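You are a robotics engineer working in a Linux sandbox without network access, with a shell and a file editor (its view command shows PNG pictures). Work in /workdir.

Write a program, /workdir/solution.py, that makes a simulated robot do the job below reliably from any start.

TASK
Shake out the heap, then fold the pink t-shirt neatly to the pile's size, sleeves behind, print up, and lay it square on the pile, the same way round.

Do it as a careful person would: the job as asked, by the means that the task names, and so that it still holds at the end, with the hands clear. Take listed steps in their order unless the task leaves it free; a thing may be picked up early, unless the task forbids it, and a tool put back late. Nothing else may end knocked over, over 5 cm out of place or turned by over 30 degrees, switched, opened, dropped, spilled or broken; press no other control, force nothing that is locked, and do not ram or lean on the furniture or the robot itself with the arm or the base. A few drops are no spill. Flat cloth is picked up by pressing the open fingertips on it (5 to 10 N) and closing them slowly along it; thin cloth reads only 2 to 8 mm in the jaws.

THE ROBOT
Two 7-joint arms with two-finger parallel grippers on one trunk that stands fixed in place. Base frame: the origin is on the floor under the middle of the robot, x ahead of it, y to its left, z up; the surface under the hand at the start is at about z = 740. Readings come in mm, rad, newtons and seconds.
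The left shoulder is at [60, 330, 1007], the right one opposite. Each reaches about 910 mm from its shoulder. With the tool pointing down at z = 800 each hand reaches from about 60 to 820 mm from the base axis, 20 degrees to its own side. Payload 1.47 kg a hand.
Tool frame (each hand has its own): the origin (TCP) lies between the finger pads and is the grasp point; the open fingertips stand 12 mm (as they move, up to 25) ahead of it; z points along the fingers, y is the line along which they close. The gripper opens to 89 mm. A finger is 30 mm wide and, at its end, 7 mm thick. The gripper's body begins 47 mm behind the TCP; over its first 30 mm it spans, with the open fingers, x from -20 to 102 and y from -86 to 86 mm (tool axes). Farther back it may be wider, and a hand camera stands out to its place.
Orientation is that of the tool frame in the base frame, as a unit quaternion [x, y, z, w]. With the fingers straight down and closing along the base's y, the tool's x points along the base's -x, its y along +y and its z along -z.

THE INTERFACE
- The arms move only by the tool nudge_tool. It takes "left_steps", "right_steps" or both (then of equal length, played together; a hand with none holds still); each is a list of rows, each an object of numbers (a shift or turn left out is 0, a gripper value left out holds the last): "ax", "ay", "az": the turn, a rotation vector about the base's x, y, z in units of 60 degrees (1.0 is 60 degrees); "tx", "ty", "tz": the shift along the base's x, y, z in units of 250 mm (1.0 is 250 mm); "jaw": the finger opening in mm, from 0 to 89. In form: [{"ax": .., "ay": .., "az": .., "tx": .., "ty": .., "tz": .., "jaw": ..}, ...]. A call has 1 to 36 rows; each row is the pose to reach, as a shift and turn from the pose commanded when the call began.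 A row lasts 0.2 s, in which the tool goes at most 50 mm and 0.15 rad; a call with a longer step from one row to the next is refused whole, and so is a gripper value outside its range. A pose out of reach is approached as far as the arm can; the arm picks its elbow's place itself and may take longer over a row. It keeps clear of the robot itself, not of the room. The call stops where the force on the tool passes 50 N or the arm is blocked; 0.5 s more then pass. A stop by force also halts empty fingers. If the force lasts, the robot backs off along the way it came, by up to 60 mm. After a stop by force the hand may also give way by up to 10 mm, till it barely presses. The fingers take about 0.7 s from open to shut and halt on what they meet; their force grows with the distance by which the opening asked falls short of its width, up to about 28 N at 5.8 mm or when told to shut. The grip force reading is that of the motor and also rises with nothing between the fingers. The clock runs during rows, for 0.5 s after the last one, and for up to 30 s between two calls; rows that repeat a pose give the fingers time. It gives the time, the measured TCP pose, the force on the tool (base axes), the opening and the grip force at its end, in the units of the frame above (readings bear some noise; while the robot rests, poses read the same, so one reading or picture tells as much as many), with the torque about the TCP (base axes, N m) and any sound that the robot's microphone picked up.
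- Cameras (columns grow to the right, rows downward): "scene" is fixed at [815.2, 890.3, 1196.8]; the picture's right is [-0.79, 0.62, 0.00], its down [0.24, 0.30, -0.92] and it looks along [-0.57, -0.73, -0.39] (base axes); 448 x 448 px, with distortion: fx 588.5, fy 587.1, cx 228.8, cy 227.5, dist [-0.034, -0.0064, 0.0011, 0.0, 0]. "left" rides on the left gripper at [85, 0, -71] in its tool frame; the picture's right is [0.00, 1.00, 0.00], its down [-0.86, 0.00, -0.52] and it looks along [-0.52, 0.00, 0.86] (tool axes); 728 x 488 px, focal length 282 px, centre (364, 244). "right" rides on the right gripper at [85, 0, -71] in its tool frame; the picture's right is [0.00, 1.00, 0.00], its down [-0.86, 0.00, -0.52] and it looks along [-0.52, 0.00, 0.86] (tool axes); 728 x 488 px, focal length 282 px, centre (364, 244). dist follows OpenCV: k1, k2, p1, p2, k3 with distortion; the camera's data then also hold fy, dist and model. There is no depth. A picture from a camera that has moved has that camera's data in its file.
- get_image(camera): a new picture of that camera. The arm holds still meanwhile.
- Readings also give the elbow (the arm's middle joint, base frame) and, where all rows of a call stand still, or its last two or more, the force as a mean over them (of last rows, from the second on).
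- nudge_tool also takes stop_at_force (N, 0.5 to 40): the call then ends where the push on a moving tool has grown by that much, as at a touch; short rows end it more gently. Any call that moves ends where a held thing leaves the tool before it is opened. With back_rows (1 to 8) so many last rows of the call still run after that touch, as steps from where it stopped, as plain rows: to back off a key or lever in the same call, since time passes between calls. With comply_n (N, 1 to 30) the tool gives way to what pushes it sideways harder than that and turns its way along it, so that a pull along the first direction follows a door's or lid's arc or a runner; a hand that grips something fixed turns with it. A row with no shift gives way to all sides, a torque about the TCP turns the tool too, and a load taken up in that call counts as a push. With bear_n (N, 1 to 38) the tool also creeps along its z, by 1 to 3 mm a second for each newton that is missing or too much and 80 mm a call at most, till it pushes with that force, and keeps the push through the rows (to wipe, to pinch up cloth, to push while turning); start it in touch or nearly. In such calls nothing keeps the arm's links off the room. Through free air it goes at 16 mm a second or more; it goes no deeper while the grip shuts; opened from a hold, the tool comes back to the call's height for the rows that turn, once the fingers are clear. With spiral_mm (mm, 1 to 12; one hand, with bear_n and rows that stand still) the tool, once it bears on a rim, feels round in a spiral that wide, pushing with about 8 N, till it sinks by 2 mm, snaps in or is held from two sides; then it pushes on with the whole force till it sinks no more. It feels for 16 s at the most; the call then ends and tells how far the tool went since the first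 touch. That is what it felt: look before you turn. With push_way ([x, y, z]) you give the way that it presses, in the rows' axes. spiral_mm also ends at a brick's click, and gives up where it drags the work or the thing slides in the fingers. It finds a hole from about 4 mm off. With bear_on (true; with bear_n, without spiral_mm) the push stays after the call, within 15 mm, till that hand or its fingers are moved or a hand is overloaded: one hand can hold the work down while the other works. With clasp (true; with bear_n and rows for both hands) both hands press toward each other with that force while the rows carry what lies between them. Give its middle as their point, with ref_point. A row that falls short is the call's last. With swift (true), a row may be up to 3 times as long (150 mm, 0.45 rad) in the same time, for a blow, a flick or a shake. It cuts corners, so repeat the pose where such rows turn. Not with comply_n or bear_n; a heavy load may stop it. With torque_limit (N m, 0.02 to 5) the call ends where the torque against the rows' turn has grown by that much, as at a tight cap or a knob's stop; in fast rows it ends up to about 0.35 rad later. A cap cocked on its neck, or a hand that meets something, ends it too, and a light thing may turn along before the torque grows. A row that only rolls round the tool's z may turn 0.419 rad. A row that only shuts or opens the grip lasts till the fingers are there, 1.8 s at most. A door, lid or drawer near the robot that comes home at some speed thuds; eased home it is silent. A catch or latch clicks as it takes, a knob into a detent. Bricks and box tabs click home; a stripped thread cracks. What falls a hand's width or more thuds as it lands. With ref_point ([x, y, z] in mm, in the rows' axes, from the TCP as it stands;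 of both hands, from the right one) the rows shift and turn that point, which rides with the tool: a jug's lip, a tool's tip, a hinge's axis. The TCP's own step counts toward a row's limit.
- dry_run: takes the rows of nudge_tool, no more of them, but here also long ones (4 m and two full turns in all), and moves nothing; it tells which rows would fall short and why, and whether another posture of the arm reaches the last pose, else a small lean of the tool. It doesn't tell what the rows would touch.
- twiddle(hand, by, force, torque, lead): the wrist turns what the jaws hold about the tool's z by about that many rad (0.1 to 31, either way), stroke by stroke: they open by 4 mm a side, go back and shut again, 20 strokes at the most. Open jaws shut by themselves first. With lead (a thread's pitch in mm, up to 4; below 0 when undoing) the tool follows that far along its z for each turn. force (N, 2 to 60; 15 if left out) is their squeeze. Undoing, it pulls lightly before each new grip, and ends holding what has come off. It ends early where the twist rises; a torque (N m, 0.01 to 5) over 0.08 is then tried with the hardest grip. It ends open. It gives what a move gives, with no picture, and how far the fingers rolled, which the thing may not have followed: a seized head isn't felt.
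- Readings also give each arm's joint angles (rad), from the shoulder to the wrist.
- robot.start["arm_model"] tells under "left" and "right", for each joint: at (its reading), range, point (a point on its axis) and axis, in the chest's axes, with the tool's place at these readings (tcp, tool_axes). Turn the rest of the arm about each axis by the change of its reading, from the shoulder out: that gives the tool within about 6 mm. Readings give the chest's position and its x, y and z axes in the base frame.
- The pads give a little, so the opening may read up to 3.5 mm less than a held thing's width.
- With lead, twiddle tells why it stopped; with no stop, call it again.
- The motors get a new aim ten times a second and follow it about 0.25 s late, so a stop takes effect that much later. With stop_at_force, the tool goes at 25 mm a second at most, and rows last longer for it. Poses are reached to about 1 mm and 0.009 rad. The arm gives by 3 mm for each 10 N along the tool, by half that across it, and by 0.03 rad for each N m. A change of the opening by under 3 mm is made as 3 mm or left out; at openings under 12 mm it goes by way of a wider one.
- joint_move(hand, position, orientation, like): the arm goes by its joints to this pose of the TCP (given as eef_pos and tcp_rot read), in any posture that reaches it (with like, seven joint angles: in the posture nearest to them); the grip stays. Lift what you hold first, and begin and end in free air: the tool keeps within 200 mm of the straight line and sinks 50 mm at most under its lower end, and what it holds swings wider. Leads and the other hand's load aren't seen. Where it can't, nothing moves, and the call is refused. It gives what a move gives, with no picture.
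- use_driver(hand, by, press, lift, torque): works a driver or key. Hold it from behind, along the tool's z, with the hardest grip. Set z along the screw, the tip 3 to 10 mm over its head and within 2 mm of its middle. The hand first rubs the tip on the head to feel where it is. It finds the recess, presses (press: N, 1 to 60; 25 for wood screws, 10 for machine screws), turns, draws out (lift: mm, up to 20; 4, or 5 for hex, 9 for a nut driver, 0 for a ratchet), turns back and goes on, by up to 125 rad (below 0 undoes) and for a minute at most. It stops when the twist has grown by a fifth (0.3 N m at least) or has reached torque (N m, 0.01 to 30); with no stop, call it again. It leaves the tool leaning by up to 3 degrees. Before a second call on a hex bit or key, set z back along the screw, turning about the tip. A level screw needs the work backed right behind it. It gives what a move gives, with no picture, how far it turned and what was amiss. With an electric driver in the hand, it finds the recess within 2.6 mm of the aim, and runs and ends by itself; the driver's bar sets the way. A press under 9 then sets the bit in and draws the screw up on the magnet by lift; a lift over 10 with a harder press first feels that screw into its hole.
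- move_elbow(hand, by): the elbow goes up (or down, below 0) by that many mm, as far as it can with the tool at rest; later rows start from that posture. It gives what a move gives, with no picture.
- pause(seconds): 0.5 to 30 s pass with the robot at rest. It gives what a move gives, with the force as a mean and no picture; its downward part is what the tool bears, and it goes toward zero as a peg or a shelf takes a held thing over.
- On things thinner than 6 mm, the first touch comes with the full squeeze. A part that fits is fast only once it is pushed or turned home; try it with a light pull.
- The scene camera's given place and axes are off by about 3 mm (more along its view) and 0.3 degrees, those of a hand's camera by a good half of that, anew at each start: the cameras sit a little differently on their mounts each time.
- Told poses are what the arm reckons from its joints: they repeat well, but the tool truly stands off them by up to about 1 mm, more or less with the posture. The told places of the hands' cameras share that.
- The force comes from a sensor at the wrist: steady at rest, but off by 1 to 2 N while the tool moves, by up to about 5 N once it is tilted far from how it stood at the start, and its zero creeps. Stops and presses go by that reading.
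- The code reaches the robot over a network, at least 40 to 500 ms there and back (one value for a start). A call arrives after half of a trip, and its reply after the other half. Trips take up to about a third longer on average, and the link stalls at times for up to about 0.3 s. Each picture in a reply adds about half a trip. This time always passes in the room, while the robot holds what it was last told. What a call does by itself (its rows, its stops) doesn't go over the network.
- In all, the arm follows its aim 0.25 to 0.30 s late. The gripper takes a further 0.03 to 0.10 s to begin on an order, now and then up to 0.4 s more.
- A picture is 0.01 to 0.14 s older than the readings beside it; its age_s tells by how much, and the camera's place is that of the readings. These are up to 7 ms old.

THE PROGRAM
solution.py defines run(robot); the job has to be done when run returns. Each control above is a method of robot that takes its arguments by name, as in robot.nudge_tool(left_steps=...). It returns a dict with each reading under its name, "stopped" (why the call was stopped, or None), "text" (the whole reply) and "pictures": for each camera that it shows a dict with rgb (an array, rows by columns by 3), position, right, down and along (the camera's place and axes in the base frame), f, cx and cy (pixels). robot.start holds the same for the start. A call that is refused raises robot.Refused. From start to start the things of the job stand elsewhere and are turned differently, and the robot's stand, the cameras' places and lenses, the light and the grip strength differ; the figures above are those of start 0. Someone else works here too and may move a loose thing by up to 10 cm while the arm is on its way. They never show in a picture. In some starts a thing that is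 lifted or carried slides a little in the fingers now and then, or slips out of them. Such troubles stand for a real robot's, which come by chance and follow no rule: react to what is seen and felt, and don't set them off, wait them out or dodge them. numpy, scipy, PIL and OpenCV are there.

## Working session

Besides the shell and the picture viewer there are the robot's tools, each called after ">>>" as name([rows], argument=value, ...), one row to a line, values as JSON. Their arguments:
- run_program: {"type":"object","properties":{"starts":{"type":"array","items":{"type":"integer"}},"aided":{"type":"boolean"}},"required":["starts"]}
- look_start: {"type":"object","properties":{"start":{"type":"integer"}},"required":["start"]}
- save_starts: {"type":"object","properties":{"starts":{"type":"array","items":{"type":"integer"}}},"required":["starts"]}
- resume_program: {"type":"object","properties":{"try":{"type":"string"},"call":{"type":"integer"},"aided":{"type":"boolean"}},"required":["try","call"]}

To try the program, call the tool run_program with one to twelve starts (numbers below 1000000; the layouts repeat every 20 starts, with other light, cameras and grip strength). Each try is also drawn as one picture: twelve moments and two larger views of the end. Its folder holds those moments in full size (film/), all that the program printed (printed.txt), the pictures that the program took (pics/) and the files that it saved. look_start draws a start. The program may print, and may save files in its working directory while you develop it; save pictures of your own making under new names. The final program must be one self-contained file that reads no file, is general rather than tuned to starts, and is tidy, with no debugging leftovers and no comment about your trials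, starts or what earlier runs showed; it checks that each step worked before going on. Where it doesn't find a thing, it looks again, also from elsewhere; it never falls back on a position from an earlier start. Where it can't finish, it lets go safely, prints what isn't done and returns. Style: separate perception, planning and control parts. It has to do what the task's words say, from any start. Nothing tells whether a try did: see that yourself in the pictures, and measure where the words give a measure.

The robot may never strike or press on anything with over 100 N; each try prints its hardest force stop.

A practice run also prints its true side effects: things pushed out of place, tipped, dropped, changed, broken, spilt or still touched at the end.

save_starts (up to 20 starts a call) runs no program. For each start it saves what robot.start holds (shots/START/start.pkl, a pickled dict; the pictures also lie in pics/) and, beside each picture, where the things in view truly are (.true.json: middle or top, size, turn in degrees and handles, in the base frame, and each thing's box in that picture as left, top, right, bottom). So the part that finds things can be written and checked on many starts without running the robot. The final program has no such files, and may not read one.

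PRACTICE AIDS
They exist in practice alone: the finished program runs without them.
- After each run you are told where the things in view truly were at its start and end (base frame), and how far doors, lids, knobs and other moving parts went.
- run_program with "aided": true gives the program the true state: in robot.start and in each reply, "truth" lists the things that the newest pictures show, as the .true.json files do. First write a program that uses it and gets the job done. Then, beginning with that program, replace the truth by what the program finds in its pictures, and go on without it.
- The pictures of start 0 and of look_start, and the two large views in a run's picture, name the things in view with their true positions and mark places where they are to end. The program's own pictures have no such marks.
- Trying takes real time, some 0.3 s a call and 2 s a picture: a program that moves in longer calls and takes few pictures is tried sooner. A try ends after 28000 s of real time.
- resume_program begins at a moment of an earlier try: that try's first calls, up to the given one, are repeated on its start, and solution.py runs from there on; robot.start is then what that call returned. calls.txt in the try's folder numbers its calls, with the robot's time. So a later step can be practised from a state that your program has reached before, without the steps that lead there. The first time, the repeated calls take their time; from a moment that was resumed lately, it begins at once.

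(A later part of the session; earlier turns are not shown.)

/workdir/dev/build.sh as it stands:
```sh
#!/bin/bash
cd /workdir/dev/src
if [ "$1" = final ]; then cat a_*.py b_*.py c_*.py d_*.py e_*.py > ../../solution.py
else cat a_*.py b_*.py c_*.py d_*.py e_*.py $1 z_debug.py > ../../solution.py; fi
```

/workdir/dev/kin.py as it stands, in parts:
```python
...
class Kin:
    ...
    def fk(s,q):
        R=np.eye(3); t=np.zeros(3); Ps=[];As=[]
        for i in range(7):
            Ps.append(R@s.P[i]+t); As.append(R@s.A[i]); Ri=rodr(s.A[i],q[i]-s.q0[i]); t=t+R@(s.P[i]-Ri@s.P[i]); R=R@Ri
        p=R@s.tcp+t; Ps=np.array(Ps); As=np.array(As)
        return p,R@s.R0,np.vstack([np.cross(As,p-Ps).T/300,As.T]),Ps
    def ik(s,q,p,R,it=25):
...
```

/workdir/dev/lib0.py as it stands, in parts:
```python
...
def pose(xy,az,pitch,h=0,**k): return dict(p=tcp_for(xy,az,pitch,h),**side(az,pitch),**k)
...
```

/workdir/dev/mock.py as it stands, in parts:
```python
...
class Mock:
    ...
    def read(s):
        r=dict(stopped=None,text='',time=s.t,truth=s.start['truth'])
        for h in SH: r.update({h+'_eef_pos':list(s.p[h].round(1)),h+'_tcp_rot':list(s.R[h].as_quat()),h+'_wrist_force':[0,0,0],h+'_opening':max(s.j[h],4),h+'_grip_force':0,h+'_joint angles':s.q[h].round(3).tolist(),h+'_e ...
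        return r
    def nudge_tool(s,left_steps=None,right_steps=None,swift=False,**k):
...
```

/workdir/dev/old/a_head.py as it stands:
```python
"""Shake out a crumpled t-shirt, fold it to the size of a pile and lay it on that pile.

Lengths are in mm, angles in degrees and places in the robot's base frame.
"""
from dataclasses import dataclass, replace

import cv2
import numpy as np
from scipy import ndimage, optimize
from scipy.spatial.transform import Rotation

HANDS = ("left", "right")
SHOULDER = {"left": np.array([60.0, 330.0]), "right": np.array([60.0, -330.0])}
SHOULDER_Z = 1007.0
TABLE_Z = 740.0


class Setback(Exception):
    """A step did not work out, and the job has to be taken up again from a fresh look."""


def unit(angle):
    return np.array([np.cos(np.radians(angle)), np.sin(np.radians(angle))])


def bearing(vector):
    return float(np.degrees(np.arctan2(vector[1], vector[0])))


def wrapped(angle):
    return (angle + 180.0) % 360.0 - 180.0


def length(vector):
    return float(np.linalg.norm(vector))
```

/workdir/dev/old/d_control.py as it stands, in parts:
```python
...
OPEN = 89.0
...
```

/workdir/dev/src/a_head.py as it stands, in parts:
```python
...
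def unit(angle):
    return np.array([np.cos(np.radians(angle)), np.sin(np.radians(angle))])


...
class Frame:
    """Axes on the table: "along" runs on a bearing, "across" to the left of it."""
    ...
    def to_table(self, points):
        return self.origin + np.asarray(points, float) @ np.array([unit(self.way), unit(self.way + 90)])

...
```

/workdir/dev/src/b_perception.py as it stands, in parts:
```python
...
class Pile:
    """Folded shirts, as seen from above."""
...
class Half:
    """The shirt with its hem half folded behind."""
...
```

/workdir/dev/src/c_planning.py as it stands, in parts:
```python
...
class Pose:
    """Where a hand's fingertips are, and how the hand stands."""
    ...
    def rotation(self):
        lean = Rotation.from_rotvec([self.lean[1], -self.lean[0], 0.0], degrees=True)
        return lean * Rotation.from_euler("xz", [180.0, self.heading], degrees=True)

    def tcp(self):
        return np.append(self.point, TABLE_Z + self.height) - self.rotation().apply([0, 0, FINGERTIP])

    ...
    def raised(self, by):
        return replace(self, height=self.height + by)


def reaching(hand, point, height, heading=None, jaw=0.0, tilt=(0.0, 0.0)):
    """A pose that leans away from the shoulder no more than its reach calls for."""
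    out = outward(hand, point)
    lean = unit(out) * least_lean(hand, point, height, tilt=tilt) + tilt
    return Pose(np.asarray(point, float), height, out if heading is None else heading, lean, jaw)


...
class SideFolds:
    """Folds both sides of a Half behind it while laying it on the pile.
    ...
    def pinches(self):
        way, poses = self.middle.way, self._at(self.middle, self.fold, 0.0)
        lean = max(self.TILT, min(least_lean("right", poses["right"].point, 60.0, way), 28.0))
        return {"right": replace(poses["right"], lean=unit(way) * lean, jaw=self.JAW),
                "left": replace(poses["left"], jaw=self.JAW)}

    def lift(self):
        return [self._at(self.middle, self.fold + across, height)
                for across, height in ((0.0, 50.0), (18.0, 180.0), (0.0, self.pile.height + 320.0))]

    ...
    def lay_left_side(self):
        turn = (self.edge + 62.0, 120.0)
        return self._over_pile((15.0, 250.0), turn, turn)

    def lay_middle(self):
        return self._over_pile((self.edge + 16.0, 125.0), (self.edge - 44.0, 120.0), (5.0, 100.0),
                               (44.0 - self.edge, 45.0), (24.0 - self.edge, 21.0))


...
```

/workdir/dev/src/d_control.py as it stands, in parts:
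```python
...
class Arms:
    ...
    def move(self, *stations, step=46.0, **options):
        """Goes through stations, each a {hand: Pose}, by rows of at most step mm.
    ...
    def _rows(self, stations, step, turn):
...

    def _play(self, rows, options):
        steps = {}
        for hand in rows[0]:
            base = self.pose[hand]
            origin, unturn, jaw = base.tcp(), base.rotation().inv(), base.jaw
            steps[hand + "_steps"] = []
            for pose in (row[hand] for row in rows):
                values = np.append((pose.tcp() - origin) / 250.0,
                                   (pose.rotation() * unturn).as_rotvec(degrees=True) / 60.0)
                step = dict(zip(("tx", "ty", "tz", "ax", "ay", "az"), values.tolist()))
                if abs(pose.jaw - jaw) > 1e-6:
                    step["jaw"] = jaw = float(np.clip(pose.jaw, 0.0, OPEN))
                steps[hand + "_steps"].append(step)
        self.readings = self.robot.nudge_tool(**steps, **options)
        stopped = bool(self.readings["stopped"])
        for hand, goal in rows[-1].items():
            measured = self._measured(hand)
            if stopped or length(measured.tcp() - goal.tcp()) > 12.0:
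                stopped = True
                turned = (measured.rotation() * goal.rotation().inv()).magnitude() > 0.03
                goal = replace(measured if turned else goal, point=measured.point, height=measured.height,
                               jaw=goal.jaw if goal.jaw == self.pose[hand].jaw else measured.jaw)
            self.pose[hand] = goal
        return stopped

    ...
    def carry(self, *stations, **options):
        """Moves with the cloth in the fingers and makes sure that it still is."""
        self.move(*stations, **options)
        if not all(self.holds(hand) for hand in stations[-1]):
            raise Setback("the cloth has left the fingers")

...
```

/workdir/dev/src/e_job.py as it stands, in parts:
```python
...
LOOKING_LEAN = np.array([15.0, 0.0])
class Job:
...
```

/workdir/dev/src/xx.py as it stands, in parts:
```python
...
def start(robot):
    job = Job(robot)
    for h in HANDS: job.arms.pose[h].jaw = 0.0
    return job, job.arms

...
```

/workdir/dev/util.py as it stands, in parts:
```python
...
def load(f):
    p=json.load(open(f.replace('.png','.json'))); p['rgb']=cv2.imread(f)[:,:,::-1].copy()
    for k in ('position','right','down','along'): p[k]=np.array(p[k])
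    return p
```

```bash
cd /workdir; cat dev/kin.py; cat dev/replay.py; cat dev/src/x0.py; ls runs | head -80; ls runs/019_start3
```

```text
import numpy as np,pickle
from scipy.spatial.transform import Rotation as Rot
def rodr(a,t):
    K=np.array([[0,-a[2],a[1]],[a[2],0,-a[0]],[-a[1],a[0],0]]); return np.eye(3)+np.sin(t)*K+(1-np.cos(t))*K@K
class Kin:
    def __init__(s,m):
        s.q0=np.array(m['at']); s.rng=np.array(m['range']); s.P=np.array(m['point'])+[0,0,1007]; s.A=np.array(m['axis']); s.A/=np.linalg.norm(s.A,axis=1)[:,None]
        s.tcp=np.array(m['tcp'])+[0,0,1007]; s.R0=Rot.from_matrix(np.array(m['tool_axes']).T).as_matrix()
    def fk(s,q):
        R=np.eye(3); t=np.zeros(3); Ps=[];As=[]
        for i in range(7):
            Ps.append(R@s.P[i]+t); As.append(R@s.A[i]); Ri=rodr(s.A[i],q[i]-s.q0[i]); t=t+R@(s.P[i]-Ri@s.P[i]); R=R@Ri
        p=R@s.tcp+t; Ps=np.array(Ps); As=np.array(As)
        return p,R@s.R0,np.vstack([np.cross(As,p-Ps).T/300,As.T]),Ps
    def ik(s,q,p,R,it=25):
        q=q.copy()
        for _ in range(it):
            pp,RR,J,_=s.fk(q); e=np.r_[(p-pp)/300,Rot.from_matrix(R@RR.T).as_rotvec()]
            if np.linalg.norm(e)<1e-3: break
            free=np.ones(7)
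            for _ in range(2):
                Jw=J*free; dq=Jw.T@np.linalg.solve(Jw@Jw.T+1e-3*np.eye(6),e)
                free[(q+dq<s.rng[:,0])|(q+dq>s.rng[:,1])]=0
            q=np.clip(q+dq*min(1,0.2/np.abs(dq).max()),s.rng[:,0],s.rng[:,1])
        return q,np.linalg.norm(e[:3])*300,np.linalg.norm(e[3:])
"""Mock run that feeds a list of saved left pictures, with start N's pile picture on the right."""
import sys,os,runpy,numpy as np
sys.path.insert(0,'/workdir/dev')
from mock import Mock
from util import load
class R(Mock):
    def __init__(s,n,files): super().__init__(n); s.files=[os.path.abspath(f) for f in files]; s.i=0
    def get_image(s,camera):
        if camera=='right': return super().get_image(camera)
        f=s.files[min(s.i,len(s.files)-1)]; s.i+=1
        return dict(pictures={camera:load(f)},text='')
m=R(int(sys.argv[1]),sys.argv[2:]); os.makedirs('/tmp/mock',exist_ok=True); os.chdir('/tmp/mock')
runpy.run_path('/workdir/solution.py')['run'](m)
os.system("grep -v '^#' log.txt | cut -c1-220")

def find_pile_mask(view):
    pieces = pieces_of(view.cloth, 15000)
    return min(pieces, key=lambda p: MAP_XY[p][:, 1].mean())

def pinch(self, poses, clear_height=12.0):
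    self.move({hand: pose.raised(clear_height + 0.25 * length(pose.lean)) for hand, pose in poses.items()})
    for hand, pose in poses.items():
        self.move({hand: pose.raised(-12.0)}, stop_at_force=5.0)
    self.move(*[{hand: replace(self.pose[hand].raised(-1.7 + 0.3 * k), jaw=pose.jaw * share) for hand, pose in poses.items()}
                for k, share in enumerate((1.0, 0.7, 0.4, 0.0))])
Arms.pinch = pinch

class Hold:
    def __init__(self, job, rp, lp, final_way=70.0, jaw=PINCH_JAW, clear=15.0):
        way = bearing(lp - rp)
        self.way = way + 360 if way < -100 else way
        self.width = length(lp - rp)
        turn = final_way - self.way
        self.poses = {}
        for hand, p in (("right", rp), ("left", lp)):
            opts = [pinching(hand, p, way + k, jaw) for k in (0, 180)]
            self.poses[hand] = min(opts, key=lambda q: abs(q.heading - outward(hand, p)) + abs(q.heading + turn - (55 if hand == "right" else 30)))
        print(self.poses)
        self.frame = Frame(rp, self.way - 90)
        job.take(self.poses, clear)
    def at(self, fr, h, u=0.0):
        t = fr.way + 90 - self.way
        return {"right": reaching("right", fr.to_table([u, 0]), h, self.poses["right"].heading + t),
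                "left": reaching("left", fr.to_table([u, self.width]), h, self.poses["left"].heading + t)}

def mid(a, b):
    return Frame((a.origin + b.origin) / 2, (a.way + b.way) / 2)

def near_tip(shirt, p, way, r=60):
    o = shirt.outline
    return shirt.farthest(way, o[np.linalg.norm(o - p, axis=1) < r])
002_start12
003_start0
004_start0
004_start1
004_start3
004_start6
005_start0
005_start1
005_start2
005_start3
005_start6
005_start8
006_start0
006_start1
006_start3
006_start6
007_start0
008_start0
008_start1
008_start10
008_start12
008_start14
008_start2
008_start3
008_start4
008_start5
008_start6
008_start7
008_start8
009_start1
010_start1
011_start1
012_start1
013_start1
014_start1
015_start1
016_start1
017_start1
018_start1
019_start0
019_start13
019_start16
019_start18
019_start19
019_start2
019_start3
019_start4
019_start6
019_start7
019_start8
019_start9
calls.txt
film
film.png
log.txt
pics
printed.txt
solution.py
```

```bash
cd /workdir/dev; python3 - <<'E'
import re
p='src/d_control.py'; s=open(p).read()
s=s.replace('''    def _play(self, rows, options):
        steps = {}
''','''    def _steps(self, rows):
        steps = {}
''').replace('''                steps[hand + "_steps"].append(step)
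        self.readings = self.robot.nudge_tool(**steps, **options)
''','''                steps[hand + "_steps"].append(step)
        return steps

    def _play(self, rows, options):
        self.readings = self.robot.nudge_tool(**self._steps(rows), **options)
''')
open(p,'w').write(s)
E
cat > src/x3.py <<'E'

def run(robot):
    import time
    job = Job(robot); arms = job.arms
    arms.move({"left": Pose(np.array([506., 480]), 477.0, 0.0, LOOKING_LEAN, OPEN), "right": Pose(np.array([420., 50]), 350.0, 0.0, LOOKING_LEAN, OPEN)})
    print(arms.readings['text'])
    raw = robot._r
    for hy, pc, pw in ((422, (500, 90), -30), (462, (430, 20), 15)):
        pile = Pile(Frame(np.array(pc, float), pw), np.array([187., 168]), 38., None, None)
        f = SideFolds(Half(Frame(np.array([305., hy]), -1.0), 200.), pile)
        p = f.pinches()
        st = [{h: q.raised(87) for h, q in p.items()}, p, *f.lift(), *f.carry(), *f.lay_left_side(), *f.lay_middle()]
        rows = arms._rows(st, 1000, 10)
        t = time.time(); r = raw.dry_run(**arms._steps(rows)); print(time.time() - t, {k: v for k, v in r.items() if k != 'pictures'})
        rows = arms._rows(st, 90, 10)
        t = time.time(); r = raw.dry_run(**arms._steps(rows)); print(len(rows), time.time() - t, r['text'])
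    rd = arms.readings
    r = raw.joint_move(hand='left', position=rd['left_eef_pos'], orientation=rd['left_tcp_rot'], like=[0.6, -0.2, -0.9, 1.6, 0, 1.5, -0.3]); print(r['text'])
    r = raw.joint_move(hand='left', position=rd['left_eef_pos'], orientation=rd['left_tcp_rot'], like=[-0.3, -0.2, 0, 1.6, 0, 1.5, -0.3]); print(r['text'])
    r = raw.move_elbow(hand='left', by=-50); print(r['text'])
    r = raw.move_elbow(hand='left', by=100); print(r['text'])
E
./build.sh x3.py; python3 -c "
import pickle;s=pickle.load(open('/workdir/shots/0/start.pkl','rb'));print(s['arm_model'])"
```

```text
{'left': {'at': [-1.02102, -0.43092, 0.30631, 2.04308, 0.12566, 1.51198, 2.39075], 'range': [[-3.05433, 3.05433], [-2.02458, 2.05949], [-3.05433, 3.05433], [-0.05236, 3.15905], [-3.05433, 3.05433], [-1.65806, 3.10669], [-3.05433, 3.05433]], 'point': [[60.0, 330.0, 0.0], [60.0, 330.0, 0.0], [-3.9, 225.7, 266.2], [33.3, 256.2, 287.1], [293.8, 484.8, 343.7], [293.8, 484.8, 343.7], [349.4, 536.6, 246.8]], 'axis': [[0.0, 0.0, -1.0], [-0.8526, 0.5225, 0.0], [0.2182, 0.3561, -0.9086], [-0.6698, 0.7318, 0.1259], [-0.7313, -0.6795, 0.0588], [-0.6807, 0.7326, 0.0008], [0.0005, -0.0006, 1.0]], 'slides': [False, False, False, False, False, False, False], 'tcp': [349.3, 536.7, 97.0], 'tool_axes': [[-1.0, 0.0022, 0.0005], [0.0022, 1.0, 0.0006], [-0.0005, 0.0006, -1.0]]}, 'right': {'at': [0.69691, 0.27105, 0.08674, 1.48545, -0.02339, 1.38579, -2.35707], 'range': [[-3.05433, 3.05433], [-2.02458, 2.05949], [-3.05433, 3.05433], [-0.05236, 3.15905], [-3.05433, 3.05433], [-1.65806, 3.10669], [-3.05433, 3.05433]], 'point': [[60.0, -330.0, 0.0], [60.0, -330.0, 0.0], [120.2, -279.6, 282.3], [155.9, -243.8, 268.3], [405.4, 2.9, 281.6], [405.4, 2.9, 281.6], [459.2, 56.6, 184.6]], 'axis': [[0.0, 0.0, 1.0], [-0.6419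, 0.7668, 0.0], [0.2054, 0.1719, 0.9635], [-0.7035, 0.7103, 0.0232], [0.6954, 0.6947, -0.1836], [-0.7067, 0.7075, 0.0002], [0.0001, 0.0003, -1.0]], 'slides': [False, False, False, False, False, False, False], 'tcp': [459.2, 56.7, 34.8], 'tool_axes': [[-1.0, -0.0003, -0.0001], [-0.0003, 1.0, 0.0003], [0.0001, 0.0003, -1.0]]}}
```

>>> run_program(starts=[0], aided=true)

```text
start 0: the program ran to its end; ended at 15 s after 10 calls; force stops 0; side effects: none; picture: runs/020_start0/film.png
truly, at the start (base frame, mm): pink t-shirt middle [530.0, 390.0, 765.0], its own corners (two of the hem, then the upper outer ends) [[517.0, 361.0, 741.0], [546.0, 286.0, 741.0], [504.0, 313.0, 745.0], [540.0, 450.0, 748.0]], the middle of its top edge [452.0, 316.0, 742.0], 25% lying open; folded pink t-shirt middle [501.0, 77.0, 770.0], turned -98.0 degrees; folded pink t-shirt middle [506.0, 81.0, 750.0], turned -101.0 degrees
truly, at the end (base frame, mm): pink t-shirt middle [530.0, 390.0, 765.0], its own corners (two of the hem, then the upper outer ends) [[517.0, 361.0, 741.0], [546.0, 286.0, 741.0], [504.0, 313.0, 745.0], [540.0, 450.0, 748.0]], the middle of its top edge [452.0, 316.0, 742.0], 25% lying open; folded pink t-shirt middle [501.0, 77.0, 770.0], turned -98.0 degrees; folded pink t-shirt middle [506.0, 81.0, 750.0], turned -101.0 degrees
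```

```bash
cd /workdir; cut -c1-1500 runs/020_start0/log.txt
```

```text
#1 t=4.7 r=6  | L20 [470,492,1213] F[-0.2,-0.3,0.0] j88.9 q[-0.6,-0.2,0.1,1.6,0.1,1.6,0.2] | R20 [423,51,1099] F[-0.2,0.5,0.2] j88.9 q[0.9,0.1,0.0,1.6,-0.2,1.3,0.3]
#2 t=6.3 r=2  | L5 [500,480,1240] F[-0.1,-0.1,0.2] j88.9 q[-0.5,-0.1,0.1,1.5,0.1,1.6,-0.4] | R5 [414,50,1113] F[-0.1,0.6,0.5] j88.9 q[0.9,0.0,0.0,1.7,-0.2,1.3,0.9]
time: 6.3
left_eef_pos: [500.0, 479.7, 1240.5]
left_tcp_rot: [0.991, -0.001, 0.131, 0.003]
left_wrist_force: [-0.1, -0.1, 0.2]
left_torque: [0.0, -0.01, -0.01]
left_opening: 88.9
left_grip_force: 0.2
left_joint angles: [-0.485, -0.122, 0.091, 1.454, 0.115, 1.567, -0.382]
left_elbow: [75.8, 333.0, 1304.1]
right_eef_pos: [413.7, 50.3, 1113.3]
right_tcp_rot: [0.992, -0.001, 0.128, 0.001]
right_wrist_force: [-0.1, 0.6, 0.5]
right_torque: [-0.09, -0.01, -0.02]
right_opening: 88.9
right_grip_force: 0.0
right_joint angles: [0.88, 0.01, 0.031, 1.665, -0.211, 1.314, 0.949]
right_elbow: [93.8, -286.0, 1298.9]
left joints allow a turn about the tool's z of: [2.618, -3.491]
right joints allow a turn about the tool's z of: [2.094, -4.014]
chest position: [0.0, -0.1, 1006.8]
chest axes: [[1.0, 0.0, 0.0], [0.0, 1.0, 0.0], [0.0, 0.0, 1.0]]
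3.4814188480377197 {'stopped': None, 'text': 'left hand would fall short: row 6 (row 6: the arm would meet the other arm; short by 283.0 mm and 0.454 rad; no clear posture reaches the last pose from here; it does with the tool turned by [-0.227, 0.122, 0.052] rad about the base axes)', 'left hand would fall short': 'row 6 (row 6: the arm would meet the other arm; short by 283.0 mm and 0.454 rad; no clear posture reaches the last pose from here; it does with the tool turned by [-0.227, 0.122, 0.052] rad about the base axes)', 'truth': [{'name': 'pink t-shirt', 'centre': [530.0, 390.0, 765.0], 'corners': [[433.0, 341.0, 761.0], [556.0, 283.0, 745.0], [629.0, 353.0, 747.0], [529.0, 517.0, 753.0]], 'top_z': 817.0, 'own_corners': [[517.0, 361.0, 741.0], [546.0, 286.0, 741.0], [504.0, 313.0, 745.0], [540.0, 450.0, 748.0]], 'lies_open': 0.25, 'neck': [452.0, 316.0, 742.0]}, {'name': 'folded pink t-shirt', 'centre': [501.0, 77.0, 770.0], 'size': [180.0, 199.0, 20.0], 'yaw': -98.0, 'tilt': 0, 'foot_top_z': [760.0, 781.0]}, {'name': 'folded pink t-shirt', 'centre': [506.0, 81.0, 750.0], 'size': [180.0, 199.0, 20.0], 'yaw': -101.0, 'tilt': 0, 'foot_top_z': [737.0, 762.0]}]}
26 4.474134206771851 left hand would fall short: row 12, 15 (row 12: the arm would meet the other arm; short by 21.0 mm and 0.035 rad; no clear posture reaches the last pose from here; it does with the tool turned by [-0.227, 0.122, 0.052] rad about the base axes)
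right hand would fall short: row 17 (row 17: the arm would meet the other arm; short by 4.0 mm and 0.0 rad; another posture of the arm reaches the last pose)
6.7360007762908936 {'stopped': None, 'text': 'right hand would fall short: row 1, 2, 8, 9, 10, 11 (row 1: the arm is stretched; short by 7.0 mm and 0.035 rad; another posture of the arm reaches the last pose)', 'right hand would fall short': 'row 1, 2, 8, 9, 10, 11 (row 1: the arm is stretched; short by 7.0 mm and 0.035 rad; another posture of the arm reaches the last pose)', 'truth': [{'name': 'pink t-shirt', 'centre': [530.0, 390.0, 765.0], 'corners': [[433.0, 341.0, 761.0], [556.0, 283.0, 745.0], [629.0, 353.0, 747.0], [529.0, 517.0, 753.0]], 'top_z': 817.0, 'own_corners': [[517.0, 361.0, 741.0], [546.0, 286.0, 741.0], [504.0, 313.0, 745.0], [540.0, 450.0, 748.0]], 'lies_open': 0.25, 'neck': [452.0, 316.0, 742.0]}, {'name': 'folded pink t-shirt', 'centre': [501.0, 77.0, 770.0], 'size': [180.0, 199.0, 20.0], 'yaw': -98.0, 'tilt': 0, 'foot_top_z': [760.0, 781.0]}, {'name': 'folded pink t-shirt', 'centre': [506.0, 81.0, 750.0], 'size': [180.0, 199.0, 20.0], 'yaw': -101.0, 'tilt': 0, 'foot_top_z': [737.0, 762.0]}]}
27 5.1663289070129395 left hand would fall short: row 23 (row 23: the arm would meet the other arm; short by 36.0 mm and 0.0 rad; another posture of the arm reaches the last pose)
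right hand would fall short: row 6, 13, 14, 15, 17, 18, 19, 20, 21, 22, 23 (row 6: the arm is stretched; short by 76.0 mm and 0.0 rad; another posture of the arm reaches the last pose)
time: 8.9
left_eef_pos: [499.8, 479.5, 1241.1]
left_tcp_rot: [0.991, 0.001, 0.132, 0.003]
left_wrist_force: [-0.1, -0.2, 0.2]
left_torque: [0.03, -0.02, 0.01]
left_opening: 88.9
left_grip_force: 0.1
left_joint angles: [0.503, -0.175, -0.754, 1.45, -0.047, 1.566, -0.262]
left_elbow: [65.8, 367.9, 1302.0]
right_eef_pos: [413.7, 49.9, 1113.0]
right_tcp_rot: [0.992, 0.001, 0.128, 0.001]
right_wrist_force: [0.2, 0.5, 0.2]
right_torque: [-0.08, 0.04, -0.02]
right_opening: 88.9
right_grip_force: 0.1
right_joint angles: [0.878, 0.01, 0.031, 1.667, -0.211, 1.312, 0.948]
right_elbow: [93.8, -286.0, 1298.9]
chest position: [0.0, -0.0, 1006.8]
chest axes: [[1.0, 0.0, 0.0], [0.0, 1.0, 0.0], [0.0, 0.0, 1.0]]
time: 10.7
left_eef_pos: [500.0, 479.4, 1240.0]
left_tcp_rot: [0.991, 0.0, 0.132, 0.003]
left_wrist_force: [-0.1, -0.2, -0.1]
left_torque: [0.01, -0.02, -0.01]
left_opening: 88.9
left_grip_force: 0.1
left_joint angles: [-0.288, -0.124, -0.084, 1.459, 0.091, 1.562, -0.36]
left_elbow: [73.8, 339.0, 1304.0]
right_eef_pos: [413.8, 50.0, 1112.9]
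right_tcp_rot: [0.992, 0.001, 0.128, 0.002]
right_wrist_force: [0.0, 0.6, 0.3]
right_torque: [-0.08, 0.01, -0.02]
right_opening: 88.9
right_grip_force: 0.0
right_joint angles: [0.878, 0.01, 0.031, 1.667, -0.211, 1.312, 0.946]
right_elbow: [93.8, -286.0, 1298.9]
chest position: [0.0, -0.0, 1006.8]
chest axes: [[1.0, 0.0, 0.0], [0.0, 1.0, 0.0], [0.0, 0.0, 1.0]]
time: 13.0
left_eef_pos: [500.3, 479.2, 1240.5]
left_tcp_rot: [0.991, 0.0, 0.133, 0.003]
left_wrist_force: [0.1, -0.2, -0.1]
left_torque: [0.02, 0.01, 0.0]
left_opening: 88.9
left_grip_force: 0.1
left_joint angles: [1.372, -0.637, -1.047, 1.417, -0.634, 1.735, 0.138]
left_elbow: [73.9, 489.1, 1258.0]
right_eef_pos: [413.9, 50.0, 1113.0]
right_tcp_rot: [0.992, 0.001, 0.128, 0.001]
right_wrist_force: [0.3, 0.7, 0.5]
right_torque: [-0.1, 0.05, -0.02]
right_opening: 88.9
right_grip_force: 0.1
right_joint angles: [0.878, 0.009, 0.031, 1.667, -0.211, 1.312, 0.948]
right_elbow: [93.8, -286.0, 1298.9]
chest position: [0.1, 0.1, 1006.8]
chest axes: [[1.0, -0.0001, -0.0001], [0.0001, 1.0, 0.0], [0.0001, 0.0, 1.0]]
time: 14.6
left_eef_pos: [500.6, 478.7, 1240.3]
left_tcp_rot: [0.991, 0.0, 0.132, 0.003]
left_wrist_force: [-0.1, 0.0, 0.1]
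left_torque: [0.0, -0.03, -0.01]
left_opening: 88.9
left_grip_force: 0.1
left_joint angles: [0.508, -0.18, -0.752, 1.457, -0.051, 1.559, -0.258]
left_elbow: [65.2, 368.0, 1302.1]
left hand out of reach, approached as far as the arm can: row 1
right_eef_pos: [413.9, 50.0, 1112.9]
right_tcp_rot: [0.992, 0.001, 0.128, 0.002]
right_wrist_force: [0.1, 0.6, 0.3]
right_torque: [-0.09, 0.02, -0.02]
right_opening: 88.9
right_grip_force: 0.0
right_joint angles: [0.878, 0.01, 0.031, 1.665, -0.211, 1.314, 0.946]
right_elbow: [93.8, -286.0, 1298.9]
chest position: [0.0, -0.0, 1006.8]
chest axes: [[1.0, 0.0, 0.0], [0.0, 1.0, 0.0], [0.0, 0.0, 1.0]]
```

```bash
cd /workdir/dev; cat > coll.py <<'E'
import sys,pickle,numpy as np,runpy,os
sys.path.insert(0,'/workdir/dev')
from kin import Kin
am=pickle.load(open('/workdir/shots/0/start.pkl','rb'))['arm_model']
K={h:Kin(am[h]) for h in am}
def segd(a,b,c,d):
    t=np.linspace(0,1,15)[:,None]; P=a+(b-a)*t; Q=c+(d-c)*t
    return np.linalg.norm(P[:,None]-Q[None],axis=-1).min()
def chain(h,q):
    p,R,_,P=K[h].fk(np.array(q,float))
    return dict(up=(P[0],P[2]),fore=(P[3],P[4]),wr=(P[4],P[6]),hand=(P[6],p-R[:,2]*110))
def clear(ql,qr):
    a,b=chain('left',ql),chain('right',qr)
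    return min((round(segd(*a[i],*b[j])),i,j) for i in a for j in b)
def natural(h,pose):
    """posture with the elbow on top"""
    k=K[h]; p=pose.tcp(); R=pose.rotation().as_matrix()
    sh=k.P[0]; w=p-R[:,2]*247; b=np.arctan2(w[1]-sh[1],w[0]-sh[0])
    q=np.array([b*(1 if h=='right' else -1),0.3,0,1.5,0,1.2,0.])
    best=None
    for q7 in (0,2,-2):
        q[6]=q7; qq=q.copy(); rng=k.rng.copy(); k.rng[2]=[-1e-3,1e-3]; k.rng[6]=[-9,9]
        qq,e,er=k.ik(qq,p,R,60); k.rng=rng
        if best is None or e+100*er<best[1]+100*best[2]: best=(qq,e,er)
        if e<1 and er<0.01: break
    return best
if __name__=='__main__':
    for ql,qr in [([1.4,-0.1,-1.4,1.6,-0.1,1.7,0.0],[1.3,0.6,-0.1,1.0,-0.2,1.2,-1.8]),([1.3,-0.1,-1.2,1.8,-0.1,1.6,0.0],[1.1,0.6,0.3,1.0,-0.4,1.2,-1.7]),
      ([0.5,0.1,-0.1,1.4,0.1,1.8,0.2],[0.7,0.1,0.5,1.5,-0.2,1.4,-1.7]),([-1.5,1.1,1.8,2.1,-1.0,1.6,0.6],[1.2,0.8,0.2,1.3,-0.6,1.1,-1.0]),
      ([0.3,0.3,-0.3,2.2,0.1,0.8,-0.1],[1.2,1.1,0.3,1.0,-0.7,1.1,-1.5])]:
        print(clear(ql,qr), K['left'].fk(np.array(ql))[3][[3,4]].round(), K['right'].fk(np.array(qr))[3][[3,4]].round())
E
python3 coll.py; grep -h "meet the other\|near the other" /workdir/runs/0*/log.txt | cut -c1-230 | awk '!s[substr($0,20,80)]++' | head -30
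```

```text
(134, 'fore', 'wr') [[ 107.  359. 1299.]
 [ 451.  366. 1372.]] [[ 121. -130. 1219.]
 [ 236.  194. 1288.]]
(86, 'fore', 'hand') [[ 104.  353. 1300.]
 [ 454.  318. 1311.]] [[ 140. -139. 1220.]
 [ 227.  193. 1294.]]
(113, 'fore', 'hand') [[ 134.  296. 1293.]
 [ 443.  164. 1395.]] [[ 101. -262. 1294.]
 [ 230.   57. 1366.]]
(171, 'up', 'wr') [[ 129.  581. 1150.]
 [ 445.  430. 1170.]] [[ 139.  -97. 1174.]
 [ 202.  233. 1073.]]
(147, 'up', 'fore') [[ 193.  305. 1272.]
 [ 463.  321. 1048.]] [[ 148.  -60. 1095.]
 [ 200.  274.  999.]]
#131 t=371.0 r=29 place/carry | L24 [477,338,1067] F[0.4,-0.1,-0.9] j6.1 q[1.3,-0.1,-1.2,1.8,-0.1,1.6,0.0] | R24 [313,335,1073] F[0.7,-0.4,3.7] j4.0 q[1.1,0.6,0.3,1.0,-0.4,1.2,-1.7] STOP stopped in row 12 (left hand): the arm was 
Starting afresh: a move was stopped: stopped in row 12 (left hand): the arm was blocked (arm near the other arm); the commanded pose is now the measured one
#133 t=373.0 r=6 put_down | R22 [313,334,1072] F[1.3,-0.2,0.9] j40.1 q[1.1,0.6,0.3,1.0,-0.4,1.2,-1.7] TEXT ['right hand out of reach, approached as far as the arm can: row 1 (row 1: the arm would meet the other arm; short by 34.0 
<run_path>.Setback: a move was stopped: stopped in row 12 (left hand): the arm was blocked (arm near the other arm); the commanded pose is now the measured one
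#76 t=206.6 r=61 place/carry | L24 [492,225,1118] F[-0.1,0.1,-0.2] j6.8 q[0.2,0.0,0.0,1.6,0.0,1.7,-0.0] | R24 [356,250,1115] F[1.2,-0.2,-0.2] j4.0 q[1.4,0.4,-0.3,1.2,-0.1,1.2,-1.7] TEXT ['left hand out of reach, approached as far 
#78 t=208.9 r=8 put_down | R22 [356,250,1120] F[0.9,-0.1,-0.3] j40.0 q[1.4,0.4,-0.3,1.2,-0.1,1.2,-1.7] TEXT ['right hand out of reach, approached as far as the arm can: row 1 (row 1: the arm would meet the other arm; short by 35.0
#131 t=391.9 r=36 place/carry | L23 [477,340,1103] F[0.1,0.1,-0.1] j5.3 q[1.4,-0.1,-1.4,1.6,-0.1,1.7,0.0] | R23 [318,333,1121] F[-0.2,-0.2,-0.1] j3.4 q[1.3,0.6,-0.1,1.0,-0.2,1.2,-1.8] TEXT ['left hand out of reach, approached as f
#133 t=393.9 r=5 put_down | R22 [318,333,1121] F[-0.2,-0.3,0.0] j39.5 q[1.3,0.6,-0.1,1.0,-0.2,1.2,-1.8] TEXT ['right hand out of reach, approached as far as the arm can: row 1 (row 1: the arm would meet the other arm; short by 40.
#51 t=145.5 r=6 spread/shake_out/pinch | L12 [694,394,880] F[-0.2,0.2,-3.9] j39.2 q[-0.8,1.0,1.1,1.4,-0.9,1.3,0.4] | R12 [315,314,868] F[-0.3,-0.9,-2.0] j39.6 q[1.2,0.8,0.1,1.2,-0.3,1.1,1.2] STOP stopped in row 11 (left hand): the
Starting afresh: a move was stopped: stopped in row 11 (left hand): the arm was blocked (arm near the other arm); the commanded pose is now the measured one
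#56 t=154.2 r=5 spread/shake_out/pinch | L12 [692,391,887] F[-0.8,-1.7,-2.6] j39.6 q[-0.8,0.9,1.1,1.4,-0.8,1.3,0.4] | R12 [318,311,872] F[1.3,-0.6,-2.6] j40.0 q[1.2,0.8,0.1,1.1,-0.3,1.1,1.3] STOP stopped in row 11 (left hand): the
#61 t=163.3 r=6 spread/shake_out/pinch | L12 [717,386,853] F[0.2,0.2,0.1] j39.6 q[-0.8,1.3,1.4,1.2,-1.3,1.5,0.5] | R12 [313,326,865] F[0.2,0.0,0.0] j40.0 q[1.2,0.9,0.2,1.1,-0.4,1.1,1.3] TEXT ['right hand out of reach, approached a
#66 t=171.3 r=5 spread/shake_out/pinch | L12 [705,388,863] F[0.0,-0.1,-0.4] j40.4 q[-0.8,1.3,1.4,1.3,-1.2,1.5,0.5] | R12 [309,332,855] F[0.0,-0.6,0.7] j40.4 q[1.2,0.9,0.2,1.0,-0.4,1.1,1.3] TEXT ['left hand out of reach, approached
#70 t=179.2 r=5 spread/shake_out/pinch | L12 [708,387,857] F[0.3,-0.2,0.2] j39.6 q[-0.8,1.3,1.4,1.3,-1.3,1.5,0.5] | R12 [309,331,855] F[0.1,-0.5,0.5] j40.0 q[1.2,0.9,0.2,1.0,-0.3,1.1,1.2] TEXT ['left hand out of reach, approached 
#75 t=188.2 r=5 spread/shake_out/pinch | L12 [710,386,856] F[-0.2,0.1,-0.3] j39.6 q[-0.8,1.3,1.4,1.2,-1.3,1.5,0.5] | R12 [310,329,857] F[0.1,0.0,0.1] j39.6 q[1.2,0.9,0.2,1.0,-0.4,1.1,1.3] TEXT ['left hand out of reach, approached 
#80 t=195.9 r=5 spread/shake_out/pinch | L12 [709,387,858] F[0.1,0.3,0.0] j40.0 q[-0.8,1.3,1.4,1.3,-1.3,1.5,0.5] | R12 [311,330,857] F[0.3,-0.1,0.4] j39.6 q[1.2,0.9,0.2,1.0,-0.4,1.1,1.3] TEXT ['left hand out of reach, approached a
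#145 t=370.4 r=2 place/pinch | L6 [469,366,912] F[-0.1,-0.3,0.2] j52.4 q[-1.5,1.1,1.8,2.1,-1.0,1.6,0.6] | R6 [321,302,888] F[0.9,-1.2,-1.2] j53.2 q[1.2,0.8,0.2,1.3,-0.6,1.1,-1.0] STOP stopped in row 2 (left hand): the arm was bloc
Starting afresh: a move was stopped: stopped in row 2 (left hand): the arm was blocked (arm near the other arm); the commanded pose is now the measured one
#150 t=381.5 r=3 place/pinch | L6 [468,354,883] F[-0.2,-0.4,-0.4] j53.2 q[-1.4,1.1,1.7,2.1,-1.0,1.6,0.7] | R6 [318,315,883] F[0.9,-0.2,0.7] j53.6 q[1.2,0.8,0.2,1.2,-0.7,1.1,-1.1] TEXT ['right hand out of reach, approached as far a
#156 t=394.0 r=2 place/pinch | L6 [468,355,884] F[0.1,-0.4,0.3] j54.0 q[-1.4,1.2,1.8,2.1,-1.0,1.6,0.7] | R6 [317,314,881] F[0.4,-0.5,0.5] j54.8 q[1.2,0.8,0.2,1.2,-0.7,1.1,-1.1] TEXT ['right hand out of reach, approached as far as 
#162 t=406.7 r=3 place/pinch | L6 [466,354,883] F[0.2,-0.6,-0.2] j53.2 q[-1.4,1.2,1.8,2.1,-1.0,1.7,0.7] | R6 [316,314,880] F[0.4,-0.3,0.5] j54.8 q[1.2,0.8,0.2,1.2,-0.7,1.1,-1.1] TEXT ['right hand out of reach, approached as far as
#168 t=419.6 r=2 place/pinch | L6 [468,355,884] F[-0.2,0.0,0.1] j54.8 q[-1.4,1.3,1.8,2.1,-1.1,1.7,0.8] | R6 [317,316,879] F[0.6,-0.6,0.5] j54.4 q[1.2,0.8,0.2,1.2,-0.7,1.1,-1.1] TEXT ['right hand out of reach, approached as far as 
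#174 t=433.0 r=3 place/pinch | L6 [468,355,884] F[0.1,0.1,0.3] j53.6 q[-1.4,1.3,1.8,2.1,-1.1,1.7,0.7] | R6 [317,314,880] F[0.9,-0.7,0.6] j53.6 q[1.2,0.8,0.2,1.2,-0.7,1.1,-1.1] TEXT ['right hand out of reach, approached as far as t
#180 t=446.6 r=3 place/pinch | L6 [466,354,883] F[0.3,-0.8,0.2] j54.8 q[-1.4,1.4,1.8,2.1,-1.2,1.8,0.8] | R6 [317,315,880] F[0.8,-0.6,0.5] j52.0 q[1.2,0.8,0.2,1.2,-0.7,1.2,-1.1] TEXT ['right hand out of reach, approached as far as 
#186 t=458.7 r=3 place/pinch | L6 [468,355,882] F[-0.1,-0.7,0.2] j53.2 q[-1.4,1.4,1.8,2.1,-1.2,1.8,0.8] | R6 [316,314,881] F[0.6,-0.2,0.1] j53.6 q[1.2,0.8,0.2,1.2,-0.7,1.1,-1.1] TEXT ['right hand out of reach, approached as far as
#192 t=472.3 r=2 place/pinch | L6 [466,354,884] F[0.0,0.1,0.3] j52.4 q[-1.4,1.4,1.8,2.1,-1.2,1.8,0.8] | R6 [318,315,880] F[0.7,-0.3,0.1] j53.2 q[1.2,0.8,0.2,1.2,-0.7,1.2,-1.1] TEXT ['right hand out of reach, approached as far as t
#198 t=485.5 r=4 place/pinch | L6 [469,354,884] F[-0.2,-0.1,0.4] j52.8 q[-1.4,1.4,1.8,2.1,-1.2,1.8,0.8] | R6 [317,313,881] F[0.6,-0.2,0.3] j52.8 q[1.2,0.8,0.2,1.2,-0.7,1.1,-1.1] TEXT ['right hand out of reach, approached as far as
#204 t=498.0 r=1 place/pinch | L6 [468,354,883] F[-0.2,-0.3,-0.5] j52.8 q[-1.4,1.4,1.8,2.1,-1.2,1.8,0.8] | R6 [317,314,880] F[0.6,-0.3,0.5] j53.6 q[1.2,0.8,0.2,1.2,-0.7,1.2,-1.1] TEXT ['right hand out of reach, approached as far a
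#210 t=510.9 r=2 place/pinch | L6 [468,354,884] F[-0.2,-0.8,0.2] j54.8 q[-1.3,1.5,1.9,2.1,-1.2,1.9,0.8] | R6 [317,314,880] F[0.8,-0.6,0.4] j54.8 q[1.2,0.8,0.2,1.2,-0.7,1.2,-1.1] TEXT ['right hand out of reach, approached as far as
#216 t=524.5 r=2 place/pinch | L6 [466,354,883] F[0.0,-0.2,0.3] j52.8 q[-1.3,1.5,1.9,2.1,-1.2,1.9,0.8] | R6 [317,315,880] F[0.4,-0.6,0.4] j52.4 q[1.2,0.8,0.2,1.2,-0.7,1.2,-1.1] TEXT ['right hand out of reach, approached as far as 
```

```bash
cd /workdir/dev; cat > /tmp/t1.py <<'E'
import sys,runpy; sys.path.insert(0,'/workdir/dev')
from coll import *
src=''.join(open('/workdir/dev/src/'+f).read() for f in ('a_head.py','b_perception.py','c_planning.py'))
exec(src)
def ev(st):
    out=[]
    for s in st:
        a,b=natural('left',s['left']),natural('right',s['right'])
        c=clear(a[0],b[0]); out.append(f"{c[0]}{c[1][0]}{c[2][0]}"+(f"!{a[1]:.0f}/{b[1]:.0f}" if max(a[1],b[1])>2 else ''))
    return ' '.join(out)
class F(SideFolds):
    sr=sl=0; tr=tl=12
    def _at(self, frame, across, height):
        k=min(1,max(0,(height-50)/130))
        points = {hand: frame.to_table([along, across]) for hand, along in self.alongs.items()}
        return {"right": reaching("right", points["right"], height, frame.way + 180.0, tilt=unit(frame.way)*self.tr+unit(frame.way+90)*self.sr*k),
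                "left": reaching("left", points["left"], height, frame.way, tilt=-unit(frame.way)*self.tl-unit(frame.way+90)*self.sl*k)}
for sr,sl,tr,tl in ((0,0,12,12),(30,0,12,12),(30,15,12,12),(25,20,12,8),(35,20,10,5),(30,25,8,0)):
  print('---',sr,sl,tr,tl)
  for hy,pc,pw in ((422,(500,90),-36),(422,(420,95),-20),(440,(524,11),-30),(440,(430,20),18),(440,(524,95),18)):
    pile = Pile(Frame(np.array(pc, float), pw), np.array([187., 168]), 38., None, None)
    f = F(Half(Frame(np.array([305., hy]), -1.0), 200.), pile); f.sr,f.sl,f.tr,f.tl=sr,sl,tr,tl
    p=f.pinches()
    print(ev([{h: q.raised(87) for h, q in p.items()}, p]),'|',ev(f.lift()),'|',ev(f.carry()),'|',ev(f.lay_left_side()[:2]),'|',ev(f.lay_middle()))
E
python3 /tmp/t1.py
```

```text
--- 0 0 12 12
158ff 173uf | 158ff 137fw 96fh | 36fw | 19fw 76fw | 54ff 50ff 67ff 95ff 104ff
158ff 173uf | 158ff 137fw 96fh | 89fh | 90fw 85ff | 97ff 117fw 133fw 154fw 160fw
132uf 146uf | 170ff 147fw 98fh | 70fw | 57fw 46fw | 50fw 69fw 86fw 107fw 115fw
132uf 146uf | 170ff 147fw 98fh | 194hh | 198fh 195fh | 200hh 200hh 200hh 200hh 200hh
132uf 146uf | 170ff 147fw 98fh | 176fh | 164fh 172fw | 178fh 185fh 192fh 200fh 200hh
--- 30 0 12 12
158ff 173uf | 158ff 188fh 123fh | 118fh | 108fh 116fw | 132fw 145fw 145fw 125fw 112ff
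158ff 173uf | 158ff 188fh 123fh | 174fh | 172fh 174fw | 182fh 190fh 190fh 176fw 166fw
132uf 146uf | 170ff 186fh 117fh | 152fh | 140fh 128fw | 137fh 145fh 147fh 132fw 122fw
132uf 146uf | 170ff 186fh 117fh | 207hh | 210hh 207hh | 208hh 207hh 205hh 200hh 200hh
132uf 146uf | 170ff 186fh 117fh | 199hh | 210hh 207hh | 208hh 207hh 205hh 200hh 200hh
--- 30 15 12 12
158ff 173uf | 158ff 204fh 142fh | 151fh | 131fh 121fw | 139fw 157fh 159fw 132fw 114ff
158ff 173uf | 158ff 204fh 142fh | 211fh | 200fh 187fh | 197fh 206fh 203fh 181fw 168fw
132uf 146uf | 170ff 200fh 134fh | 190fh | 173fh 143fh | 156fh 166fh 162fh 140fw 125fw
132uf 146uf | 170ff 200fh 134fh | 223hh | 223hh 216hh | 218hh 216hh 211hh 201hh 200hh
132uf 146uf | 170ff 200fh 134fh | 221hh | 223hh 216hh | 218hh 216hh 211hh 201hh 200hh
--- 25 20 12 8
151ff 174uf | 150ff 193fh 137fh | 147fh | 127fh 118fw | 137fw 154fw 155fw 128fw 112ff
151ff 174uf | 150ff 193fh 137fh | 209fh | 194fh 179fh | 188fh 197fh 193fh 172fw 159fw
136uf 147uf | 162ff 190fh 131fh | 186fh | 168fh 138fh | 150fh 163fh 162fh 141fw 126fw
136uf 147uf | 162ff 190fh 131fh | 215hh | 215hh 208hh | 210hh 208hh 202hh 192hh 191hh
136uf 147uf | 162ff 190fh 131fh | 215hh | 215hh 208hh | 210hh 208hh 202hh 192hh 191hh
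--- 35 20 10 5
144ff 171ff | 141fw 216fh 169fh | 175fh | 164fh 149fh | 164fh 176fh 172fh 133fw 110fw
144ff 171ff | 141fw 216fh 169fh | 216hh | 216hh 195fh | 207fh 206hh 198hh 167fw 151fw
138uf 147uf | 153fw 212fh 162fh | 200hh | 198fh 160fh | 177fh 188fh 180fh 145fw 125fw
138uf 147uf | 153fw 212fh 162fh | 216hh | 216hh 206hh | 208hh 206hh 198hh 182hh 179hh
138uf 147uf | 153fw 212fh 162fh | 216hh | 216hh 206hh | 208hh 206hh 198hh 182hh 177wh
--- 30 25 8 0
132ff 154fw | 125fw 201fh 165fh | 178fh | 165fh 146fh | 159fh 169fh 162fh 122fw 99fw
132ff 154fw | 125fw 201fh 165fh | 204hh | 204hh 183fh | 193fh 193hh 183hh 146wh 133fw
141uf 147uf | 133fw 198fh 158fh | 197hh | 194fh 160fh | 175fh 183fh 171fh 134fw 115fw
141uf 147uf | 133fw 198fh 158fh | 204hh | 204hh 193hh | 195hh 193hh 183hh 166hh 160wh
141uf 147uf | 133fw 198fh 158fh | 204hh | 204hh 193hh | 195hh 193hh 183hh 162wh 154wh
```

```bash
cd /workdir/dev; python3 - <<'E'
import json,glob
for n in range(20):
    f=glob.glob(f'/workdir/shots/{n}/pics/*right.true.json') or glob.glob(f'/workdir/shots/{n}/*.true.json')
    t=json.load(open(f[0]))
    t=t if isinstance(t,list) else t.get('things',t)
    p=[x for x in t if 'folded' in x['name']]
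    print(n,[(x['centre'][:2],x['yaw']+90) for x in p][:1],end='; ')
E
sed -i 's/^for sr,sl,tr,tl in .*/for sr,sl,tr,tl in ((35,25,12,12),(40,25,12,12),(40,30,12,12),(35,30,16,12),(45,25,12,8),(35,35,12,12)):/; s/(440,(430,20),18),//' /tmp/t1.py; python3 /tmp/t1.py
```

```text
0 [([501.0, 77.0], -8.0)]; 1 [([455.0, 70.0], 9.0)]; 2 [([429.0, 29.0], -5.0)]; 3 [([509.0, 62.0], 6.0)]; 4 [([450.0, 31.0], 17.0)]; 5 [([458.0, 93.0], -4.0)]; 6 [([496.0, 95.0], -17.0)]; 7 [([445.0, 41.0], 2.0)]; 8 [([447.0, 12.0], 10.0)]; 9 [([450.0, 79.0], -21.0)]; 10 [([438.0, 47.0], -12.0)]; 11 [([453.0, 11.0], 7.0)]; 12 [([490.0, 40.0], 9.0)]; 13 [([524.0, 71.0], -19.0)]; 14 [([497.0, 39.0], -12.0)]; 15 [([498.0, 53.0], 4.0)]; 16 [([456.0, 22.0], 18.0)]; 17 [([441.0, 23.0], -16.0)]; 18 [([419.0, 81.0], 0.0)]; 19 [([517.0, 80.0], -36.0)]; --- 35 25 12 12
158ff 173uf | 158ff 228fh 167fh | 181fh | 161fh 139fw | 151fh 171fh 174fh 142fw 117ff
158ff 173uf | 158ff 228fh 167fh | 238hh | 231fh 205fh | 219fh 227hh 219hh 188fw 170fw
132uf 146uf | 170ff 223fh 158fh | 213hh | 205fh 165fh | 180fh 191fh 182fh 149fw 128fw
132uf 146uf | 170ff 223fh 158fh | 238hh | 238hh 227hh | 230hh 228hh 219hh 203hh 200hh
--- 40 25 12 12
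158ff 173uf | 158ff 235uw 181fh | 192fh | 175fh 150fh | 163fh 183fh 183fh 146fw 119ff
158ff 173uf | 158ff 235uw 181fh | 243hh | 243hh 216fh | 231fh 231hh 222hh 191fw 171fw
132uf 146uf | 170ff 228uw 172fh | 219hh | 217fh 176fh | 193fh 203fh 192fh 152fw 129fw
132uf 146uf | 170ff 228uw 172fh | 243hh | 243hh 232hh | 234hh 232hh 222hh 203hh 200hh
--- 40 30 12 12
158ff 173uf | 158ff 234uw 186fh | 199fh | 183fh 153fh | 165fh 185fh 185fh 148fw 119ff
158ff 173uf | 158ff 234uw 186fh | 249hh | 249hh 220fh | 236fh 236hh 225hh 193fw 171fw
132uf 146uf | 170ff 227uw 176fh | 227hh | 225fh 182fh | 198fh 209fh 198fh 155fw 130fw
132uf 146uf | 170ff 227uw 176fh | 249hh | 249hh 236hh | 239hh 236hh 225hh 204hh 200hh
--- 35 30 16 12
158ff 173uf | 165ff 220uh 169fh | 186fh | 166fh 143fh | 152fh 174fh 179fh 145fw 120ff
158ff 173uf | 165ff 220uh 169fh | 250hh | 238fh 211fh | 226fh 238fh 230fh 196fw 176fw
132uf 146uf | 175uf 214uh 159fh | 227hh | 212fh 169fh | 184fh 197fh 189fh 154fw 132fw
132uf 146uf | 175uf 214uh 159fh | 250hh | 250hh 239hh | 241hh 239hh 230hh 212hh 209hh
--- 45 25 12 8
151ff 174uf | 150ff 233uw 198fh | 203fh | 188fh 164fh | 183fh 201fh 195fh 148fw 118ff
151ff 174uf | 150ff 233uw 198fh | 242hh | 242hh 228fh | 231hh 228hh 217hh 185fw 164fw
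136uf 147uf | 162ff 227uw 190fh | 225hh | 228fh 189fh | 206fh 217fh 205fh 158fw 131fw
136uf 147uf | 162ff 227uw 190fh | 242hh | 242hh 229hh | 231hh 229hh 217hh 195hh 191hh
--- 35 35 12 12
158ff 173uf | 158ff 228uw 177fh | 195fh | 175fh 146fh | 155fh 175fh 179fh 146fw 119ff
158ff 173uf | 158ff 228uw 177fh | 249hh | 244fh 212fh | 228fh 236hh 225hh 192fw 171fw
132uf 146uf | 170ff 220uw 167fh | 229hh | 221fh 175fh | 191fh 203fh 193fh 154fw 129fw
132uf 146uf | 170ff 220uw 167fh | 249hh | 249hh 236hh | 239hh 236hh 225hh 204hh 200hh
```

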